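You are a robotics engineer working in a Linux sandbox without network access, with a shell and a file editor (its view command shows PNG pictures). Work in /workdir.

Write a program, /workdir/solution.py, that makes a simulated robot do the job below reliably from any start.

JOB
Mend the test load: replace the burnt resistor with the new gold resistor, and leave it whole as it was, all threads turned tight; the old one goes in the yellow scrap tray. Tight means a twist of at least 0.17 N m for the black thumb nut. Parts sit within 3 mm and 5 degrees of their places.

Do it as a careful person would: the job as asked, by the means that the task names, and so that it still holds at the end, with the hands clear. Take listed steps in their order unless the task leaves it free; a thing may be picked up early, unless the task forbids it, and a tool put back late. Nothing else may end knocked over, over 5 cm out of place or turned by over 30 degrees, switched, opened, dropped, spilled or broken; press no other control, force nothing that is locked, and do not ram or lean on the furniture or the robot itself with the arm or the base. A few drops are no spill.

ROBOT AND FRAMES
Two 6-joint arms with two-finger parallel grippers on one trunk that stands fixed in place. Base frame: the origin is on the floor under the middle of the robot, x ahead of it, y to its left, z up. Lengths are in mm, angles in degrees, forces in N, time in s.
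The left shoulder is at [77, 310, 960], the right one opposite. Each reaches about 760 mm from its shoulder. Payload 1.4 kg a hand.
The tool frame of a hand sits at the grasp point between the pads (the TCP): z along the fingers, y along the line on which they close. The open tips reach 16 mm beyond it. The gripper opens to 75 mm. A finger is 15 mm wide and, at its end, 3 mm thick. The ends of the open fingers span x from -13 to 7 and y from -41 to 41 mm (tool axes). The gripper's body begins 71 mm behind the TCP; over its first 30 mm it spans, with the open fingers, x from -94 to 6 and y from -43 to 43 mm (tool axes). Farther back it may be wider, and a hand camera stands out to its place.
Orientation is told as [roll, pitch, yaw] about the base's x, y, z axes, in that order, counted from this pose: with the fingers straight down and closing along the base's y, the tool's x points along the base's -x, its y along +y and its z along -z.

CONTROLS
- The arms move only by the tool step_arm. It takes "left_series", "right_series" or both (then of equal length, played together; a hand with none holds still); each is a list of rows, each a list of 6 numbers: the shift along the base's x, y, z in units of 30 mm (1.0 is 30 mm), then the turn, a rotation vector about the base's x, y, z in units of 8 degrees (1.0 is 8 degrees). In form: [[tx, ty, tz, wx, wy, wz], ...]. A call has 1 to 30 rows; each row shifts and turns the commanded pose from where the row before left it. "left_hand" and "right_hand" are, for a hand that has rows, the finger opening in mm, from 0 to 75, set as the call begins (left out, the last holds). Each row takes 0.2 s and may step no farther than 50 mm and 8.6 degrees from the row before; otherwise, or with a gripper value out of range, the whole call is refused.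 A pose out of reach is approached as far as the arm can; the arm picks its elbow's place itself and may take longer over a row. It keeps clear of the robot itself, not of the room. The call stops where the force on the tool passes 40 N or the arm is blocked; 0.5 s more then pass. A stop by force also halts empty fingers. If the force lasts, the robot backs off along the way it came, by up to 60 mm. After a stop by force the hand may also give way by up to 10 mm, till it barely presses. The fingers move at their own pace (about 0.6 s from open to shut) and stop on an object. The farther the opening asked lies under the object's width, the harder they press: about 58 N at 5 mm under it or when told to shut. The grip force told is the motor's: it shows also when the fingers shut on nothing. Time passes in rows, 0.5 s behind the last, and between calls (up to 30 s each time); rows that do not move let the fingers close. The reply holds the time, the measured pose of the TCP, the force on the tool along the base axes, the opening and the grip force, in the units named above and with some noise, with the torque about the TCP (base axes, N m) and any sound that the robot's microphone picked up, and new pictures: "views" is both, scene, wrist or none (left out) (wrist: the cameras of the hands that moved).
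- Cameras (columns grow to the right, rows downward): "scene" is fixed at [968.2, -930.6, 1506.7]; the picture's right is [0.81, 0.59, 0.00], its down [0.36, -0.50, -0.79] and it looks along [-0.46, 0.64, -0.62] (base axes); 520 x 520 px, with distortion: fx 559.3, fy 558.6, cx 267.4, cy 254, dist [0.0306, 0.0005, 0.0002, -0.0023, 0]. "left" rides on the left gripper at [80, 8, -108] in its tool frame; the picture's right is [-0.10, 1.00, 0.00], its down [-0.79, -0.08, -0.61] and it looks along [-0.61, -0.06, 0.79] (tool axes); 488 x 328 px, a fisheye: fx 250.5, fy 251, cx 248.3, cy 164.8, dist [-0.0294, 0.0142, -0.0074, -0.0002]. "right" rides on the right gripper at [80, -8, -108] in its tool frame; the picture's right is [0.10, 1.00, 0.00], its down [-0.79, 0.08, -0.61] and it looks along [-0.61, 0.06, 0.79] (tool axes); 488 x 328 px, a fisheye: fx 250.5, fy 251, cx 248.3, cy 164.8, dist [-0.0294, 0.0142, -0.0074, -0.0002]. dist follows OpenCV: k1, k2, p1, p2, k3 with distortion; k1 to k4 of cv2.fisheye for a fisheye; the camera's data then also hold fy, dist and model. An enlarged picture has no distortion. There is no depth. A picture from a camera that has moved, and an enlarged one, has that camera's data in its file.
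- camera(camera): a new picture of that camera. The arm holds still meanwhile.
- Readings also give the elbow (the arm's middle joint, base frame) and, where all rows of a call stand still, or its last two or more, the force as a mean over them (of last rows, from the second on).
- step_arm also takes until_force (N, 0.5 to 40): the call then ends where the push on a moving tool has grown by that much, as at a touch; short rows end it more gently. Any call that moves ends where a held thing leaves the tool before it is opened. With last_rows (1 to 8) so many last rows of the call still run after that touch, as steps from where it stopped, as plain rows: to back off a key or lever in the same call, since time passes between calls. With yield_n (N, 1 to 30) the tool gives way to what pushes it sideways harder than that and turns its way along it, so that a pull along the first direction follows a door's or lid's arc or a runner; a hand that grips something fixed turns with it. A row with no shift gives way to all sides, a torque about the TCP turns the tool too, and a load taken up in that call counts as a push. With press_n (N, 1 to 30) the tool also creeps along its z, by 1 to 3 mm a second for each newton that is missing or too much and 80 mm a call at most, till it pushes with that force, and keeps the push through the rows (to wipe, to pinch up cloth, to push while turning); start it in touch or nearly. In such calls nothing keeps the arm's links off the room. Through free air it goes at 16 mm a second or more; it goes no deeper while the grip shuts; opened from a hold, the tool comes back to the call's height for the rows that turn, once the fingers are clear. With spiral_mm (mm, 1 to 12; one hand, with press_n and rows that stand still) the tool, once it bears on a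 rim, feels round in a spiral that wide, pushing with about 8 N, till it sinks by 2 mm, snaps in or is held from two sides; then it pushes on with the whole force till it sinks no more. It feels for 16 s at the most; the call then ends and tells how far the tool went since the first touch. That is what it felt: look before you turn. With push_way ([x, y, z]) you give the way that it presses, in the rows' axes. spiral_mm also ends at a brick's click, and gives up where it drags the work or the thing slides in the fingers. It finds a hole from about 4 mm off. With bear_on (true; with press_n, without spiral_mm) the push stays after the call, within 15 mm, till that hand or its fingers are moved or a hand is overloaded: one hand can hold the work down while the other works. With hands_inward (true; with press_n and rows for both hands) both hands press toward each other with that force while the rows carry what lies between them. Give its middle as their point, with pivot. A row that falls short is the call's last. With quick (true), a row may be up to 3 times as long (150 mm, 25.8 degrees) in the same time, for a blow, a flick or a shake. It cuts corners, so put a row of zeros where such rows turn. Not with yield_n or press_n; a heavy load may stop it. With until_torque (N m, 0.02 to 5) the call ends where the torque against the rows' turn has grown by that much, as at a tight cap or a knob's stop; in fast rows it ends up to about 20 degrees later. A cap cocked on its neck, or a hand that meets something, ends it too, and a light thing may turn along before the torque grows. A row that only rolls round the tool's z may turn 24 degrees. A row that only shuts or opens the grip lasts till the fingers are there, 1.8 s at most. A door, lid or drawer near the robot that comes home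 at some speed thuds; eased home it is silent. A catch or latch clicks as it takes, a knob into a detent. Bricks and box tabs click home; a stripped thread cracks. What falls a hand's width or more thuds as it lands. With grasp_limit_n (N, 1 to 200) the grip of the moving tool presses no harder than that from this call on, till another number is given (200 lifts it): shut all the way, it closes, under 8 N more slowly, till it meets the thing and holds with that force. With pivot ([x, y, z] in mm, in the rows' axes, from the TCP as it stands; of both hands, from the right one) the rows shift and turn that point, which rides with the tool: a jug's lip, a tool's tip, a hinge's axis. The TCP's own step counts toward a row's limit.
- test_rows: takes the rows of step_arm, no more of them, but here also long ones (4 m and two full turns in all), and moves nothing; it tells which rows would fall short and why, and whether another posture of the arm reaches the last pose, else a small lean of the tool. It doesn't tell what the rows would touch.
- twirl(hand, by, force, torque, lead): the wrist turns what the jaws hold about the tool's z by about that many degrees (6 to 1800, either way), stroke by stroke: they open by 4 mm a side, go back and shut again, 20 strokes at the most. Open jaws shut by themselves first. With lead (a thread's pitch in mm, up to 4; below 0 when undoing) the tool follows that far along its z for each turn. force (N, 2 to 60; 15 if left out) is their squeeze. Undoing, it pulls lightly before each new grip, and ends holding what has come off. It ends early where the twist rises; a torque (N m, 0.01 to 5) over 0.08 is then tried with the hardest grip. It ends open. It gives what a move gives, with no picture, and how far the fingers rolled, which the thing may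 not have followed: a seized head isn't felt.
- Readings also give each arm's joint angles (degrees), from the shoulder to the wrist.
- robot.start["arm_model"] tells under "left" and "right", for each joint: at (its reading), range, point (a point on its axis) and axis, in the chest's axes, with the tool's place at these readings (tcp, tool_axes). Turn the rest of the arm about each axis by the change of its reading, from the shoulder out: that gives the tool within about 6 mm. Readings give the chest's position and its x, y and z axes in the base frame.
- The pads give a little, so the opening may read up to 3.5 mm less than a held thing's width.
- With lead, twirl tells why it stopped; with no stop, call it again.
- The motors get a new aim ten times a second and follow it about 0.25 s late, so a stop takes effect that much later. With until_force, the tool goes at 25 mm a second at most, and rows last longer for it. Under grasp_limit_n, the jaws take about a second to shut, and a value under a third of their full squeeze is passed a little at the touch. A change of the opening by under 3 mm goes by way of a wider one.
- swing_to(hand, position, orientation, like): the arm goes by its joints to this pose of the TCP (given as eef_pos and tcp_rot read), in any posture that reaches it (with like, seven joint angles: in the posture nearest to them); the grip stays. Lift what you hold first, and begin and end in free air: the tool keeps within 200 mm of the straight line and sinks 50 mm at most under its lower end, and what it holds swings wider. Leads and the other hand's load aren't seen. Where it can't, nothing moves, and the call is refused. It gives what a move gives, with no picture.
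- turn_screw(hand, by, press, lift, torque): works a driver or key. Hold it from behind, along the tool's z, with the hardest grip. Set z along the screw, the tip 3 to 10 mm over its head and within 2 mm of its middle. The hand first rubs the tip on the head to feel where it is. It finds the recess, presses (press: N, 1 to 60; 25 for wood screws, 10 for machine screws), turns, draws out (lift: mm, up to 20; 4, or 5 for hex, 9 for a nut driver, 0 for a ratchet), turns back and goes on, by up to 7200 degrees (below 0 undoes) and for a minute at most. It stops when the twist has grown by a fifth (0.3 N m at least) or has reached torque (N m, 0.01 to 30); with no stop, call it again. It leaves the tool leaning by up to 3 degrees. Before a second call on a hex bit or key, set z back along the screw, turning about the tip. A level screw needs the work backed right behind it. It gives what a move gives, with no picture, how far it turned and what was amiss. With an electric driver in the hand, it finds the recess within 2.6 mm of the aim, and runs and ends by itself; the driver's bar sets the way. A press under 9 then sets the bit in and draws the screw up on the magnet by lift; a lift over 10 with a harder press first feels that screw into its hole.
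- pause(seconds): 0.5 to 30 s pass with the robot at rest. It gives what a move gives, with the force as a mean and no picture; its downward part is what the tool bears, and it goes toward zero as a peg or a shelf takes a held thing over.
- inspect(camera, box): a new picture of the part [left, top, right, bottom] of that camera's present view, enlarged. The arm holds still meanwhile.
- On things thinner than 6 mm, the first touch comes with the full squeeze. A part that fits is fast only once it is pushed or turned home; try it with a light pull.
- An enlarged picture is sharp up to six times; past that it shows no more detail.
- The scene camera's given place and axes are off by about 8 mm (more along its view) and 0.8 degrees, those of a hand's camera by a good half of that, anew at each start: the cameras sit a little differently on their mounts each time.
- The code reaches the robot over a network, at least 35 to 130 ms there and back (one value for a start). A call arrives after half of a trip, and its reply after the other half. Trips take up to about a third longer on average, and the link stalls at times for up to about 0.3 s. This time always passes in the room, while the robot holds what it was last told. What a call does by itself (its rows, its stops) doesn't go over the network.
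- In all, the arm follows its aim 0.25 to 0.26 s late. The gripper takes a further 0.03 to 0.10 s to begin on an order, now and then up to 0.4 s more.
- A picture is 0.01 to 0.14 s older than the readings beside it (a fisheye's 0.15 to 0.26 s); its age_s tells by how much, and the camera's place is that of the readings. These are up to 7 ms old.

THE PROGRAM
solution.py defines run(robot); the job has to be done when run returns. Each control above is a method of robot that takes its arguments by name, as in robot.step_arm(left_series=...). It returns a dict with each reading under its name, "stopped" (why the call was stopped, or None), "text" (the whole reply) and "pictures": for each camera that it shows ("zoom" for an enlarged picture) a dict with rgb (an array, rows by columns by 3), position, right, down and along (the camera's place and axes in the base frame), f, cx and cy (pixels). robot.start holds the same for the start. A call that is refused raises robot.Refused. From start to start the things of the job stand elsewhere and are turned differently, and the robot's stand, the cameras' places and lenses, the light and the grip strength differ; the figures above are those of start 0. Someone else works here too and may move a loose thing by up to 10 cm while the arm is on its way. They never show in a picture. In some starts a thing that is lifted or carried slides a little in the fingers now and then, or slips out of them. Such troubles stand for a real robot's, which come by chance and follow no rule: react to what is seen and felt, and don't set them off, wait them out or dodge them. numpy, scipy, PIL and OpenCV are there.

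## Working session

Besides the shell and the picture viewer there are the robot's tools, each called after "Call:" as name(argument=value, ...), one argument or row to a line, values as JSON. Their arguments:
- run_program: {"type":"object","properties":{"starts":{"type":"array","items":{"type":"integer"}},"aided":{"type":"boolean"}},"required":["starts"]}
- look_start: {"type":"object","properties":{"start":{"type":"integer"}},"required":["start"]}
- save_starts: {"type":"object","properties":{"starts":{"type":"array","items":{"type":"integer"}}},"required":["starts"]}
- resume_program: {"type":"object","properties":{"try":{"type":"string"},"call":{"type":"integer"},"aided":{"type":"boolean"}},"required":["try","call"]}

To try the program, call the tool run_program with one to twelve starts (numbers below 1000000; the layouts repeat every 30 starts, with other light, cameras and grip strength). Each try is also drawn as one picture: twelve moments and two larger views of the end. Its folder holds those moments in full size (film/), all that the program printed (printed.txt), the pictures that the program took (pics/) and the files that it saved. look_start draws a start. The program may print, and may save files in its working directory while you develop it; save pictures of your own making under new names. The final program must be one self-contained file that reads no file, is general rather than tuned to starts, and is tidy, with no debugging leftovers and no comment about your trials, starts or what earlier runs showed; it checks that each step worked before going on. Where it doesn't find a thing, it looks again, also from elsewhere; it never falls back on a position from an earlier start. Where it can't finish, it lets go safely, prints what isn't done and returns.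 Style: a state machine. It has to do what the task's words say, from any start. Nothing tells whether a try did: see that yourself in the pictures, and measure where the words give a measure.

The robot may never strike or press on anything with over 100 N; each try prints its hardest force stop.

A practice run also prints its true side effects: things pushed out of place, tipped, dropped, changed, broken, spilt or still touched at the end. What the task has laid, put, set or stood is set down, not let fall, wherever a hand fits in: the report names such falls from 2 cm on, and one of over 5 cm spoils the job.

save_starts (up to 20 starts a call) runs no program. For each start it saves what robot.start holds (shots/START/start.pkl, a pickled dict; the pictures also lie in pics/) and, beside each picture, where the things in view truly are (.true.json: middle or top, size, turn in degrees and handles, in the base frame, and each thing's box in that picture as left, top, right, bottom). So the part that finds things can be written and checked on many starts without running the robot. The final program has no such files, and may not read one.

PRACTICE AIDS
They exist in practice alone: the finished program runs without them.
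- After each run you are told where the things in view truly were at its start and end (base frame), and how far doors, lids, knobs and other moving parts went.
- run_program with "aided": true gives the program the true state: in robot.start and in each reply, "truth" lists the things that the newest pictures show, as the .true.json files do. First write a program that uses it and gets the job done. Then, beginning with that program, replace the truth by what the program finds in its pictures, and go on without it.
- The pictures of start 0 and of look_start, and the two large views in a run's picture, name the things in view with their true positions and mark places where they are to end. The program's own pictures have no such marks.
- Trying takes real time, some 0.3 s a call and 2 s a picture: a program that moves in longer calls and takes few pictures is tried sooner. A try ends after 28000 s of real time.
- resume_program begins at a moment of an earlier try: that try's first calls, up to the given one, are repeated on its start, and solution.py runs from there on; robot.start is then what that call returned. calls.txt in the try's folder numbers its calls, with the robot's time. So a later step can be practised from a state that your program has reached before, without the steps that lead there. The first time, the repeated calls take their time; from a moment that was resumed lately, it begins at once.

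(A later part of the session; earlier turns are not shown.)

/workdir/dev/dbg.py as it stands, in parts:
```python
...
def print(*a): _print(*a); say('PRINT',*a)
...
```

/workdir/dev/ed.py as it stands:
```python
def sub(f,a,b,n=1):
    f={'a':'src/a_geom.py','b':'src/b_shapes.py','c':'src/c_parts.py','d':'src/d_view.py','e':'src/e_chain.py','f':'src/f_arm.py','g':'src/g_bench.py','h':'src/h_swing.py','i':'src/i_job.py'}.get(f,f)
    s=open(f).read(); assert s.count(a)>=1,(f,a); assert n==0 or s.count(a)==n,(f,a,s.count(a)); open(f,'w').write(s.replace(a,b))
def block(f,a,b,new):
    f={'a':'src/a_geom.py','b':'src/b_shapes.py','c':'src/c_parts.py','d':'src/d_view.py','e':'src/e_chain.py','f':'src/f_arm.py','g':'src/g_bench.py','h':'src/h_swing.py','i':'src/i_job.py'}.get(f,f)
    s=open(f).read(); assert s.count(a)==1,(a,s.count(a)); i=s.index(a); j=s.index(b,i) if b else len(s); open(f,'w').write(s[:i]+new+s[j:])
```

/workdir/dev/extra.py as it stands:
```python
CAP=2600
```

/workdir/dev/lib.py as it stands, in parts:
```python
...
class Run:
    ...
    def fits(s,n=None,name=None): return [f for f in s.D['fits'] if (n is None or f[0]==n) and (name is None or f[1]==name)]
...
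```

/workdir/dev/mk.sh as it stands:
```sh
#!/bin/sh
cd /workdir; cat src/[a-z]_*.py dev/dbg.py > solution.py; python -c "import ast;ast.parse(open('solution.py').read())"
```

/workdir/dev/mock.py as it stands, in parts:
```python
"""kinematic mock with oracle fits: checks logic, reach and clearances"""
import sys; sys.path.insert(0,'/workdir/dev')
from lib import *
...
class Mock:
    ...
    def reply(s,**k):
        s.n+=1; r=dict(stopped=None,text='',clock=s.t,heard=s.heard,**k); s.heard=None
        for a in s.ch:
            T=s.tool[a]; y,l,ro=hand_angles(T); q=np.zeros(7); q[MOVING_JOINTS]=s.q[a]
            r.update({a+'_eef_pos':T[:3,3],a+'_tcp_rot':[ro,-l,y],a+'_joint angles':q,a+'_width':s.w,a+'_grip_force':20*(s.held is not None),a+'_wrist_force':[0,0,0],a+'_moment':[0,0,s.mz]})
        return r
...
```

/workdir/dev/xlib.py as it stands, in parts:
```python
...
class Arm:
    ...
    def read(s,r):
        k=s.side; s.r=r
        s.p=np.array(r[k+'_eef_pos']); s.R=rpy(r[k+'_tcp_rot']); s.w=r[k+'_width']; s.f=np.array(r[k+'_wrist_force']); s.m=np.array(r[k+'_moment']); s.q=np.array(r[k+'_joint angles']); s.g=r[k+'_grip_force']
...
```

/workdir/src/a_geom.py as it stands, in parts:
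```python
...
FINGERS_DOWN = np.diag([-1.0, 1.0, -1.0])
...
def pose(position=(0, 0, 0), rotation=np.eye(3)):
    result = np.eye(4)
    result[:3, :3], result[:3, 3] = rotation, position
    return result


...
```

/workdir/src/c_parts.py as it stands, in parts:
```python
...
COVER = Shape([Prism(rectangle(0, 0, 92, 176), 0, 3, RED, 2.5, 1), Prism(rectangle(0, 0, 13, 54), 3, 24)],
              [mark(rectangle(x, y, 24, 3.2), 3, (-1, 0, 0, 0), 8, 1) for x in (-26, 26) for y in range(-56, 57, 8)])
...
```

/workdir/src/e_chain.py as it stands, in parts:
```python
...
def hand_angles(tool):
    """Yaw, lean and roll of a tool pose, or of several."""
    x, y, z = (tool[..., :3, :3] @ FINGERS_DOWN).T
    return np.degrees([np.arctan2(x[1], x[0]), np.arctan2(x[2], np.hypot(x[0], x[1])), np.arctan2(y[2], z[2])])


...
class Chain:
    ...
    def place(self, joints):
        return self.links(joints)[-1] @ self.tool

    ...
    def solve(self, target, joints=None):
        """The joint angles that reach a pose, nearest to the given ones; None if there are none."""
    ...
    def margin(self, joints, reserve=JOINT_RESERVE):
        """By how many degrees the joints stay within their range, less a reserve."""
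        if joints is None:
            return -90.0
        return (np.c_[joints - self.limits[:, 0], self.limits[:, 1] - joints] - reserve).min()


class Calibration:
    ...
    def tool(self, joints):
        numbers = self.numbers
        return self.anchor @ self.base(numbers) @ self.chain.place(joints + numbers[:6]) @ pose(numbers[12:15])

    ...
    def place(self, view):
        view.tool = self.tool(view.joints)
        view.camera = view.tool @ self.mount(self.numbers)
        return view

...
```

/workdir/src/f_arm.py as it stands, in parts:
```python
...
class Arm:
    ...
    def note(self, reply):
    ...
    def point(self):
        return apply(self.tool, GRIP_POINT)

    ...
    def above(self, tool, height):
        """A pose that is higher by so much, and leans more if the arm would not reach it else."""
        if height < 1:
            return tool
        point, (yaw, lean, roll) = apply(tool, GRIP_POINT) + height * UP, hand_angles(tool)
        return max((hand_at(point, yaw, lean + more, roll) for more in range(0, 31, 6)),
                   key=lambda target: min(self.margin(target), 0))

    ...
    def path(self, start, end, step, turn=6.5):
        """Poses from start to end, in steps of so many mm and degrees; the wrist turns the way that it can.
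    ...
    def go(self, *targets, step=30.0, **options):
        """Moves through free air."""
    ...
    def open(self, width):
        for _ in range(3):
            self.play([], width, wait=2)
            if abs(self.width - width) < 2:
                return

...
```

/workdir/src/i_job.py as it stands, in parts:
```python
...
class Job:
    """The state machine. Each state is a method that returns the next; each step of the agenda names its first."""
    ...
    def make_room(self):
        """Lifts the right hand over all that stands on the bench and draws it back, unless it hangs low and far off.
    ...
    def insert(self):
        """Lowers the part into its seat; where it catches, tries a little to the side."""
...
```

```bash
cd /workdir && head -30 runs/029_start153/log.txt | cut -c1-200; sed -n 32,92p src/e_chain.py
```

```text
[0 0] STATE begin | move the right hand out of the way tries 0
[0 0] STATE make_room | move the right hand out of the way tries 0.25
[0 0] PRINT Could not move the right hand out of the way: a pose on the way is out of reach
[0 0] STATE recover | move the right hand out of the way tries 1.25
[1 1.0]    recover.relax at [ 284.6  178.1 1017.1] [-0. -0.  0.] err [ 0. -0.  0.  0.  0.  0.] F [-0.1 -0.9  0.4] M [ 0.03  0.   -0.03] w 75.1 0.1
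[1 1.0]    recover.go at [ 284.6  178.1 1017.1] [-0. -0.  0.] err [ 0. -0.  0.  0.  0.  0.] F [-0.1 -0.9  0.4] M [ 0.03  0.   -0.03] w 75.1 0.1
[1 1.0] STATE begin | move the right hand out of the way tries 1.25
[1 1.0] STATE make_room | move the right hand out of the way tries 1.5
[1 1.0] PRINT Could not move the right hand out of the way: a pose on the way is out of reach
[1 1.0] STATE recover | move the right hand out of the way tries 2.5
[2 2.0]    recover.relax at [ 284.6  178.1 1017. ] [-0. -0.  0.] err [-0.   0.  -0.1  0.   0.   0. ] F [-0.8  1.  -0.3] M [0.01 0.01 0.01] w 75.1 0.0
[3 3.0]    recover.go at [ 284.6  178.1 1017. ] [-0. -0.  0.] err [ 0. -0.  0.  0.  0.  0.] F [-0.3  0.1 -0.1] M [ 0.01 -0.03 -0.01] w 75.1 0.0
[3 3.0] STATE begin | move the right hand out of the way tries 2.5
[3 3.0] STATE make_room | move the right hand out of the way tries 2.75
[3 3.0] PRINT Could not move the right hand out of the way: a pose on the way is out of reach
[3 3.0] STATE recover | move the right hand out of the way tries 3.75
[4 4.0]    recover.relax at [ 284.6  178.1 1017. ] [-0. -0.  0.] err [0. 0. 0. 0. 0. 0.] F [-0.3  0.   0. ] M [-0.03  0.01  0.01] w 75.1 0.1
[4 4.0]    recover.go at [ 284.6  178.1 1017. ] [-0. -0.  0.] err [0. 0. 0. 0. 0. 0.] F [-0.3  0.   0. ] M [-0.03  0.01  0.01] w 75.1 0.1
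[4 4.0] STATE begin | move the right hand out of the way tries 3.75
[4 4.0] STATE make_room | move the right hand out of the way tries 4.0
[4 4.0] PRINT Could not move the right hand out of the way: a pose on the way is out of reach
[4 4.0] STATE recover | move the right hand out of the way tries 5.0
[5 5.0]    recover.relax at [ 284.6  178.1 1017. ] [-0. -0.  0.] err [0. 0. 0. 0. 0. 0.] F [-0.1  0.1 -0.1] M [0.01 0.01 0.  ] w 75.1 0.1
[5 5.0]    recover.go at [ 284.6  178.1 1017. ] [-0. -0.  0.] err [0. 0. 0. 0. 0. 0.] F [-0.1  0.1 -0.1] M [0.01 0.01 0.  ] w 75.1 0.1
[5 5.0] STATE begin | move the right hand out of the way tries 5.0
[5 5.0] STATE make_room | move the right hand out of the way tries 5.25
[5 5.0] PRINT Could not move the right hand out of the way: a pose on the way is out of reach
[5 5.0] STATE recover | move the right hand out of the way tries 6.25
[6 6.0]    recover.relax at [ 284.6  178.1 1017. ] [-0. -0.  0.] err [0. 0. 0. 0. 0. 0.] F [-0.2  0.3 -0.1] M [-0.01  0.    0.01] w 75.1 0.1
[6 6.0]    recover.go at [ 284.6  178.1 1017. ] [-0. -0.  0.] err [0. 0. 0. 0. 0. 0.] F [-0.2  0.3 -0.1] M [-0.01  0.    0.01] w 75.1 0.1
class Chain:
    """An arm's joints as the motors read them, in the base frame."""

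    def __init__(self, start, side):
        model = {key: np.array(value, float) for key, value in start["arm_model"][side].items()}
        chest = pose(start["chest position"], np.array(start["chest axes"], float).T)
        self.zero, self.limits = model["at"][MOVING_JOINTS], model["range"][MOVING_JOINTS]
        self.points = apply(chest, model["point"][MOVING_JOINTS])
        self.axes = np.array([unit(chest[:3, :3] @ axis) for axis in model["axis"][MOVING_JOINTS]])
        self.tool, self.camera = read_pose(start, side), np.array(start["pictures"][side]["position"], float)

    def links(self, joints):
        result = [np.eye(4)]
        for point, axis, angle in zip(self.points, self.axes, joints - self.zero):
            result.append(result[-1] @ about(point, axis * angle))
        return result

    def place(self, joints):
        return self.links(joints)[-1] @ self.tool

    def bearing(self, p):
        x, y = p[:2, 3] - self.points[0, :2]
        return np.degrees(np.arctan2(y, x))

    def solve(self, target, joints=None):
        """The joint angles that reach a pose, nearest to the given ones; None if there are none."""
        if joints is None:
            swing = self.bearing(target) - self.bearing(self.tool)
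            turns = np.array([swing, 0, 0, 0, 0, heading(target) - heading(self.tool) - swing])
            joints = wrap(self.zero + turns * np.sign(self.axes[:, 2]))
        for _ in range(15):
            links = np.array(self.links(joints))
            tool = links[-1] @ self.tool
            error = difference(tool, target)
            if length(error) < .02:
                return joints
            axes = np.einsum("nij,nj->ni", links[:-1, :3, :3], self.axes)
            points = np.einsum("nij,nj->ni", links[:-1, :3, :3], self.points) + links[:-1, :3, 3]
            slopes = np.c_[np.radians(np.cross(axes, tool[:3, 3] - points)), axes].T
            step = np.linalg.solve(slopes.T @ slopes + 1e-4 * np.eye(6), slopes.T @ error)
            joints = joints + step / max(1, np.abs(step).max() / 25)
        return None

    def camera_gap(self, joints):
        """How far the hand's camera is from the line between shoulder and elbow."""
        links, (shoulder, elbow) = self.links(joints), self.points[1:3]
        offset, bone = apply(inverse(links[2]) @ links[-1], self.camera) - shoulder, elbow - shoulder
        return length(offset - np.clip(offset @ bone / (bone @ bone), 0, 1) * bone)

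    def margin(self, joints, reserve=True):
        """By about how many degrees the joints stay within their range and the arm clear of itself, less a reserve."""
        if joints is None:
            return -90.0
        spare = np.c_[joints - self.limits[:, 0], self.limits[:, 1] - joints] - reserve * JOINT_RESERVE
        return min(spare.min(), (self.camera_gap(joints) - CAMERA_ROOM - reserve * CAMERA_RESERVE) / 1.5)


class Calibration:
    """Tells where hand and camera truly are, from the joints' readings. It learns from pictures of the case.

    Its numbers are the offsets of the six joints, the shift and turn of the arm's base, the shift
```

```bash
cd /workdir && cat > dev/an51.py <<'E'
import re,glob,sys,numpy as np
num=lambda s:[float(x) for x in re.findall(r'-?\d+\.?\d*',s)]
for f in sorted(glob.glob(f'runs/{sys.argv[1]}*/log.txt')):
    L=open(f).read().split('\n'); state=''; out=[]; n=0; tw=[]
    for i,l in enumerate(L):
        if 'STATE' in l:
            if state=='tighten': out.append(f'twist{tw[-2:]}')
            state=l.split()[3]; n=0; tw=[]
        if 'unscrew.stroke' in l: n+=1
        if '   twist' in l: tw.append(num(l.split('twist')[1])[0])
        if 'takes_off.shut' in l:
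            z0=num(l.split('at [')[1].split(']')[0])[2]; zs=[];Fs=[];fits=[]
            for m in L[i+1:i+25]:
                if 'leaves_stud.feel' in m: zs.append(num(m.split('at [')[1].split(']')[0])[2]-z0); Fs.append(num(m.split('F [')[1].split(']')[0])[2])
                elif 'fit COVER' in m: fits.append((len(zs),num(m.split('COVER [')[1].split(']')[0]),num(m.split('] [')[1].split(']')[0])))
                elif 'leaves_stud.go' in m: end=num(m.split('at [')[1].split(']')[0])[2]-z0; break
            y=num(l.split('at [')[1].split(']')[0])[1]; h=lambda x:x[1][2]+np.radians(x[2][0])*(y-x[1][1])
            a=[x for x in fits if x[0]==0]
            out.append(f"{state[:5]}{n or ''}:{'FREE' if end>6 else 'held'} steps{len(zs)} rise{zs[-1]:.1f} case{h(fits[-1])-h(a[-1]):.1f} F{Fs[-1]}")
    print(f[5:-8],*out,sep='\n    ')
E
python3 dev/an51.py 029
```

```text
029_start1
    unscr13:FREE steps2 rise2.9 case0.5 F-2.1
    unscr27:held steps6 rise2.7 case2.7 F-5.1
    unscr28:FREE steps2 rise3.6 case0.2 F-0.3
    start:held steps2 rise1.7 case1.7 F-7.7
    twist[0.424, 0.477]
    start:held steps4 rise2.8 case2.2 F-8.7
    twist[0.375, 0.561]
029_start117
    unscr12:FREE steps3 rise4.0 case0.3 F-1.5
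    unscr15:held steps4 rise2.5 case2.2 F-8.9
    unscr16:FREE steps2 rise2.9 case0.1 F-1.4
    start:held steps3 rise1.9 case1.5 F-10.9
    twist[0.391, 0.47]
    start:held steps4 rise1.8 case1.7 F-9.0
    twist[0.347, 0.391]
029_start145
    unscr17:FREE steps2 rise3.2 case0.5 F-0.7
    unscr19:held steps4 rise2.0 case2.3 F-10.7
    unscr20:FREE steps3 rise4.8 case0.4 F-1.2
    start:held steps4 rise2.1 case2.2 F-10.5
    twist[0.336, 0.474]
    start:held steps5 rise2.0 case2.2 F-8.5
    twist[0.444, 0.424]
029_start146
    unscr12:held steps4 rise2.4 case2.0 F-8.2
    unscr13:FREE steps2 rise2.8 case0.4 F-1.9
    unscr13:FREE steps3 rise3.0 case0.8 F-2.5
    start:held steps4 rise2.2 case2.3 F-10.1
    twist[0.331, 0.381]
    start:held steps3 rise2.3 case2.0 F-7.1
    twist[0.358, 0.344]
029_start153
029_start20
    unscr14:held steps3 rise1.9 case1.6 F-6.0
    unscr15:FREE steps3 rise3.7 case0.9 F-2.7
    unscr21:held steps5 rise1.7 case2.4 F-9.0
    unscr22:FREE steps3 rise3.1 case0.7 F0.2
    start:held steps3 rise2.4 case2.5 F-8.4
    twist[0.389, 0.371]
    start:held steps6 rise1.8 case1.5 F-6.1
    twist[0.425, 0.417]
029_start4
    unscr14:FREE steps2 rise3.3 case0.1 F-1.2
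    unscr19:held steps7 rise3.1 case3.0 F-11.7
    unscr20:FREE steps4 rise4.2 case0.5 F0.1
    start:held steps2 rise1.8 case1.4 F-9.9
    twist[0.416, 0.515]
    start:held steps7 rise2.6 case2.6 F-9.7
    twist[0.339, 0.378]
029_start63
029_start86
    unscr12:held steps5 rise2.3 case2.7 F-10.3
    unscr13:FREE steps2 rise3.5 case0.3 F-0.2
    unscr13:FREE steps2 rise3.7 case0.3 F-0.9
    start:held steps3 rise2.5 case2.5 F-9.0
    twist[0.33, 0.503]
    start:held steps4 rise2.4 case1.9 F-10.8
    twist[0.542, 0.659]
```

```bash
cd /workdir && cat > tmp/e.py <<'E'
from ed import sub
sub('i','''                right.go(pose([0, 75, 25]) @ right.tool, step=15)
''','''                with suppress(Setback):
                    right.go(right.above(pose([0, 75, 0]) @ right.tool, 25), step=15)
''')
E
PYTHONPATH=dev python3 tmp/e.py && cat > dev/o11.py <<'E'
import sys; sys.path.insert(0,'/workdir/dev')
from mock import *
import types
def trial(n,at=None):
    M=lib.M=Mock(n); job=Job(M); r=job.right
    if at is not None:
        q=M.ch['right'].solve(pose(at,FINGERS_DOWN))
        if q is None or M.ch['right'].margin(q,False)<0: return None
        M.q['right']=q; M.tool['right']=M.cmd['right']=M.ch['right'].place(q); r.note(M.reply()); r.aim,r.command=r.joints,r.chain.place(r.joints)
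    legs=[]; go=r.go
    def g(*a,**k):
        try: go(*a,**k); legs.append((r.point.round().astype(int).tolist(),round(float(hand_angles(r.tool)[1]))))
        except Setback as e: legs.append('FAIL '+str(e)); raise
    r.go=g; p=r.point.round()
    try: job.make_room()
    except Setback: pass
    return p,legs,M.bad
seen=set()
for n in sorted(int(os.path.basename(d)) for d in glob.glob('/workdir/shots/*')):
    try: p,legs,bad=trial(n)
    except IndexError: continue
    if len(legs)>1 or any(isinstance(l,str) for l in legs) or bad: print(n,p,legs,bad)
    seen.add(n)
print(len(seen),'starts checked')
fails=total=0
for at in product((280,340,400,450,480,500),(-280,-240,-200,-160),(875,885)):
    o=trial(63,np.array(at,float))
    if o:
        total+=1
        if any(isinstance(l,str) for l in o[1]) or o[2]: fails+=1; print(o)
print(fails,'of',total)
E
timeout 200 python3 dev/o11.py; echo CAP=12 > dev/extra.py; sh dev/mk.sh
```

```text
26 [ 392. -223.  873.] [([392, -147, 898], 0), ([240, -310, 1100], 30)] set()
63 [ 486. -197.  865.] [([486, -122, 890], 6), ([240, -310, 1100], 30)] set()
86 [ 391. -220.  874.] [([391, -145, 899], 0), ([240, -310, 1100], 30)] set()
93 [ 486. -196.  865.] [([486, -121, 890], 6), ([240, -310, 1100], 30)] set()
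117 [ 303. -243.  873.] [([303, -167, 898], 0), ([240, -310, 1100], 30)] set()
70 starts checked
0 of 48
```

Call:
run_program(
  starts=[153,63,146,117],
  aided=true,
)

```text
start 153: the program ran to its end; ended at 13 s after 7 calls; force stops 0; side effects: none; picture: runs/030_start153/film.png
truly, at the start (base frame, mm): black heat sink middle [410.0, 100.0, 844.0], turned -90.0 degrees; red vented cover middle [410.0, 100.0, 864.0], turned -90.0 degrees; gold resistor middle [323.0, 258.0, 818.0], turned 82.0 degrees; black thumb nut middle [410.0, 172.0, 863.0], turned -90.0 degrees; black thumb nut middle [410.0, 28.0, 863.0], turned -90.0 degrees; scrap tray top [410.0, -75.0, 812.0], turned -90.0 degrees; flux pen middle [526.0, -285.0, 806.0], turned -88.0 degrees; flux brush middle [581.0, -153.0, 806.0], turned -10.0 degrees; yellow scrap tray middle [410.0, -75.0, 821.0], turned -90.0 degrees; blue heat mat middle [600.0, -285.0, 801.0], turned -90.0 degrees; blue repair board middle [605.0, -285.0, 804.0], turned -90.0 degrees; alcohol dispenser middle [690.0, -135.0, 842.0], turned -90.0 degrees; clogged fume filter middle [730.0, -272.0, 882.0], turned -90.0 degrees; test load case middle [410.0, 100.0, 835.0], turned -90.0 degrees; teal kit board middle [400.0, 100.0, 806.0], turned -90.0 degrees; test load leaflet middle [397.0, -454.0, 933.0], turned -89.0 degrees
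truly, at the end (base frame, mm): black heat sink middle [410.0, 100.0, 844.0], turned -90.0 degrees; red vented cover middle [410.0, 100.0, 864.0], turned -90.0 degrees; gold resistor middle [410.0, 142.0, 826.0], turned -90.0 degrees; gold resistor middle [323.0, 258.0, 818.0], turned 82.0 degrees; gold resistor middle [410.0, 58.0, 826.0], turned -90.0 degrees; black thumb nut middle [410.0, 172.0, 863.0], turned -90.0 degrees; black thumb nut middle [410.0, 28.0, 863.0], turned -90.0 degrees; burnt resistor middle [410.0, 100.0, 826.0], turned -90.0 degrees; scrap tray top [410.0, -75.0, 812.0], turned -90.0 degrees; test load case middle [410.0, 100.0, 835.0], turned -90.0 degrees; teal kit board middle [400.0, 100.0, 806.0], turned -90.0 degrees; yellow scrap tray middle [410.0, -75.0, 821.0], turned -90.0 degrees; coin cell marked C middle [565.0, 328.0, 802.0], turned 30.0 degrees; coin cell marked B middle [553.0, 364.0, 802.0], turned 30.0 degrees; test load leaflet middle [397.0, -454.0, 933.0], turned -89.0 degrees; coin cell marked A middle [565.0, 400.0, 802.0], turned 30.0 degrees
CRASH , line 2094, in f
    if DBG.get('clock',0)>CAP or _os.path.exists('/workdir/tmp/ABORT') or _os.path.exists('ABORT'): raise RuntimeError('aborted')
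                                                                                                    ^^^^^^^^^^^^^^^^^^^^^^^^^^^^^
RuntimeError: aborted

start 63: the program ran to its end; ended at 13 s after 7 calls; force stops 0; side effects: none; picture: runs/030_start63/film.png
truly, at the start (base frame, mm): black heat sink middle [410.0, 100.0, 844.0], turned -90.0 degrees; red vented cover middle [410.0, 100.0, 864.0], turned -90.0 degrees; gold resistor middle [323.0, 258.0, 818.0], turned 82.0 degrees; black thumb nut middle [410.0, 172.0, 863.0], turned -90.0 degrees; black thumb nut middle [410.0, 28.0, 863.0], turned -90.0 degrees; scrap tray top [410.0, -75.0, 812.0], turned -90.0 degrees; flux pen middle [526.0, -285.0, 806.0], turned -88.0 degrees; flux brush middle [581.0, -153.0, 806.0], turned -10.0 degrees; yellow scrap tray middle [410.0, -75.0, 821.0], turned -90.0 degrees; blue heat mat middle [600.0, -285.0, 801.0], turned -90.0 degrees; blue repair board middle [605.0, -285.0, 804.0], turned -90.0 degrees; alcohol dispenser middle [690.0, -135.0, 842.0], turned -90.0 degrees; clogged fume filter middle [730.0, -272.0, 882.0], turned -90.0 degrees; test load case middle [410.0, 100.0, 835.0], turned -90.0 degrees; teal kit board middle [400.0, 100.0, 806.0], turned -90.0 degrees; test load leaflet middle [397.0, -454.0, 933.0], turned -89.0 degrees
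truly, at the end (base frame, mm): black heat sink middle [410.0, 100.0, 844.0], turned -90.0 degrees; red vented cover middle [410.0, 100.0, 864.0], turned -90.0 degrees; gold resistor middle [410.0, 142.0, 826.0], turned -90.0 degrees; gold resistor middle [323.0, 258.0, 818.0], turned 82.0 degrees; gold resistor middle [410.0, 58.0, 826.0], turned -90.0 degrees; black thumb nut middle [410.0, 172.0, 863.0], turned -90.0 degrees; black thumb nut middle [410.0, 28.0, 863.0], turned -90.0 degrees; burnt resistor middle [410.0, 100.0, 826.0], turned -90.0 degrees; scrap tray top [410.0, -75.0, 812.0], turned -90.0 degrees; test load case middle [410.0, 100.0, 835.0], turned -90.0 degrees; teal kit board middle [400.0, 100.0, 806.0], turned -90.0 degrees; yellow scrap tray middle [410.0, -75.0, 821.0], turned -90.0 degrees; coin cell marked C middle [565.0, 328.0, 802.0], turned 30.0 degrees; coin cell marked B middle [553.0, 364.0, 802.0], turned 30.0 degrees; test load leaflet middle [397.0, -454.0, 933.0], turned -89.0 degrees; coin cell marked A middle [565.0, 400.0, 802.0], turned 30.0 degrees
CRASH , line 2094, in f
    if DBG.get('clock',0)>CAP or _os.path.exists('/workdir/tmp/ABORT') or _os.path.exists('ABORT'): raise RuntimeError('aborted')
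                                                                                                    ^^^^^^^^^^^^^^^^^^^^^^^^^^^^^
RuntimeError: aborted

start 146: the program ran to its end; ended at 13 s after 7 calls; force stops 0; side effects: none; picture: runs/030_start146/film.png
truly, at the start (base frame, mm): black heat sink middle [410.0, 100.0, 844.0], turned -90.0 degrees; red vented cover middle [410.0, 100.0, 864.0], turned -90.0 degrees; gold resistor middle [410.0, 142.0, 826.0], turned -90.0 degrees; gold resistor middle [392.0, 315.0, 818.0], turned -113.0 degrees; black thumb nut middle [410.0, 172.0, 863.0], turned -90.0 degrees; black thumb nut middle [410.0, 28.0, 863.0], turned -90.0 degrees; burnt resistor middle [410.0, 100.0, 826.0], turned -90.0 degrees; scrap tray top [410.0, -75.0, 812.0], turned -90.0 degrees; flux pen middle [526.0, -285.0, 806.0], turned -88.0 degrees; yellow scrap tray middle [410.0, -75.0, 821.0], turned -90.0 degrees; flux brush middle [581.0, -153.0, 806.0], turned -10.0 degrees; blue heat mat middle [600.0, -285.0, 801.0], turned -90.0 degrees; blue repair board middle [605.0, -285.0, 804.0], turned -90.0 degrees; test load case middle [410.0, 100.0, 835.0], turned -90.0 degrees; teal kit board middle [400.0, 100.0, 806.0], turned -90.0 degrees; test load leaflet middle [385.0, -483.0, 933.0], turned -89.0 degrees
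truly, at the end (base frame, mm): black heat sink middle [410.0, 100.0, 844.0], turned -90.0 degrees; red vented cover middle [410.0, 100.0, 864.0], turned -90.0 degrees; gold resistor middle [410.0, 142.0, 826.0], turned -90.0 degrees; gold resistor middle [392.0, 315.0, 818.0], turned -113.0 degrees; gold resistor middle [410.0, 58.0, 826.0], turned -90.0 degrees; black thumb nut middle [410.0, 172.0, 863.0], turned -90.0 degrees; black thumb nut middle [410.0, 28.0, 863.0], turned -90.0 degrees; burnt resistor middle [410.0, 100.0, 826.0], turned -90.0 degrees; scrap tray top [410.0, -75.0, 812.0], turned -90.0 degrees; test load case middle [410.0, 100.0, 835.0], turned -90.0 degrees; teal kit board middle [400.0, 100.0, 806.0], turned -90.0 degrees; yellow scrap tray middle [410.0, -75.0, 821.0], turned -90.0 degrees; coin cell marked C middle [565.0, 328.0, 802.0], turned 30.0 degrees; coin cell marked B middle [553.0, 364.0, 802.0], turned 30.0 degrees; test load leaflet middle [385.0, -483.0, 933.0], turned -89.0 degrees; coin cell marked A middle [565.0, 400.0, 802.0], turned 30.0 degrees
CRASH , line 2094, in f
    if DBG.get('clock',0)>CAP or _os.path.exists('/workdir/tmp/ABORT') or _os.path.exists('ABORT'): raise RuntimeError('aborted')
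                                                                                                    ^^^^^^^^^^^^^^^^^^^^^^^^^^^^^
RuntimeError: aborted

start 117: the program ran to its end; ended at 16 s after 9 calls; force stops 0; side effects: none; picture: runs/030_start117/film.png
truly, at the start (base frame, mm): black heat sink middle [460.0, 100.0, 844.0], turned -90.0 degrees; red vented cover middle [460.0, 100.0, 864.0], turned -90.0 degrees; gold resistor middle [460.0, 142.0, 826.0], turned -90.0 degrees; gold resistor middle [427.0, 232.0, 818.0], turned 77.0 degrees; gold resistor middle [460.0, 58.0, 826.0], turned -90.0 degrees; black thumb nut middle [460.0, 172.0, 863.0], turned -90.0 degrees; black thumb nut middle [460.0, 28.0, 863.0], turned -90.0 degrees; burnt resistor middle [460.0, 100.0, 826.0], turned -90.0 degrees; scrap tray top [460.0, -75.0, 812.0], turned -90.0 degrees; test load leaflet middle [425.0, -420.0, 933.0], turned -90.0 degrees; yellow scrap tray middle [460.0, -75.0, 821.0], turned -90.0 degrees; flux pen middle [576.0, -285.0, 806.0], turned -88.0 degrees; test load case middle [460.0, 100.0, 835.0], turned -90.0 degrees; teal kit board middle [450.0, 100.0, 806.0], turned -90.0 degrees; flux brush middle [631.0, -153.0, 806.0], turned -10.0 degrees; blue heat mat middle [650.0, -285.0, 801.0], turned -90.0 degrees
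truly, at the end (base frame, mm): black heat sink middle [460.0, 100.0, 844.0], turned -90.0 degrees; red vented cover middle [460.0, 100.0, 864.0], turned -90.0 degrees; gold resistor middle [460.0, 142.0, 826.0], turned -90.0 degrees; gold resistor middle [427.0, 232.0, 818.0], turned 77.0 degrees; gold resistor middle [460.0, 58.0, 826.0], turned -90.0 degrees; black thumb nut middle [460.0, 172.0, 863.0], turned -90.0 degrees; black thumb nut middle [460.0, 28.0, 863.0], turned -90.0 degrees; burnt resistor middle [460.0, 100.0, 826.0], turned -90.0 degrees; scrap tray top [460.0, -75.0, 812.0], turned -90.0 degrees; test load case middle [460.0, 100.0, 835.0], turned -90.0 degrees; teal kit board middle [450.0, 100.0, 806.0], turned -90.0 degrees; yellow scrap tray middle [460.0, -75.0, 821.0], turned -90.0 degrees; test load leaflet middle [425.0, -420.0, 933.0], turned -90.0 degrees; coin cell marked C middle [615.0, 328.0, 802.0], turned 30.0 degrees; dark red radio development board middle [748.0, 105.0, 808.0], turned 2.0 degrees; flux brush middle [631.0, -153.0, 806.0], turned -10.0 degrees
CRASH , line 2094, in f
    if DBG.get('clock',0)>CAP or _os.path.exists('/workdir/tmp/ABORT') or _os.path.exists('ABORT'): raise RuntimeError('aborted')
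                                                                                                    ^^^^^^^^^^^^^^^^^^^^^^^^^^^^^
RuntimeError: aborted
```

```bash
cd /workdir && ls src && cat src/[a-z]_*.py > solution.py && python -c "import ast;ast.parse(open('solution.py').read());print('ok')" && wc -l solution.py && grep -n -i "truth\|CAP\b\|open(\|imwrite\|\.save(" solution.py | head; tail -40 solution.py
```

```text
a_geom.py
b_shapes.py
c_parts.py
d_view.py
e_chain.py
f_arm.py
g_bench.py
h_swing.py
i_job.py
ok
2081 solution.py
786:    def open(self, width):
1924:        arm.open(self.way.grip.opening)
1937:        arm.open(self.way.grip.opening)
1997:        arm.open(nut.grips[0].opening)
2060:            arm.open(min(arm.width + 14, 75))
2074:        for move in (arm.relax, lambda: arm.open(min(arm.width + 14, 75)), lambda: arm.go(arm.above(arm.tool, 60), step=10)):
        self.bench.look_down_on((-20, 0), 190)
        print("The test load is mended.")
        return self.finish

    def recover(self):
        """Goes on with a part that is still held and free; else lets go, backs off and starts the step anew."""
        part, arm = self.part, self.arm
        arm.relax()
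        if part and part.hold is not None:
            on_stud = part.shape is NUT and length((self.bench.where(part) - part.seat)[:3, 3]) < part.entry + 1
            if abs(arm.width - self.way.grip.width) <= 4 and not on_stud and arm.feel(part.entry + 8, 4, 7):
                part.seated = False
                return self.carry
            arm.relax()
            part.place, part.hold = self.bench.where(part), None
        if part and not part.seated:
            part.lost = True
        if arm.squeeze > 3:
            arm.open(min(arm.width + 14, 75))
        arm.go(arm.above(arm.tool, min(130 - arm.point[2], 50)), step=10)
        return self.begin

    def give_up(self):
        """Sets down what is held, takes the hand clear and tells what is left undone."""
        part, arm = self.part, self.arm
        if part and part.hold is not None:
            with suppress(*self.mishaps):
                _, goal = self.bench.choose(part, [self.way._replace(hold=part.hold)], self.bench.parking(part))
                if goal is not None:
                    self.bench.travel(raised(goal, 15) @ inverse(part.hold))
            with suppress(*self.mishaps):
                arm.feel(-arm.point[2], 3, 3)
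        for move in (arm.relax, lambda: arm.open(min(arm.width + 14, 75)), lambda: arm.go(arm.above(arm.tool, 60), step=10)):
            with suppress(*self.mishaps):
                move()
        print("Not done: " + "; ".join(step.words for step in self.agenda))


def run(robot):
    Job(robot).run()
```

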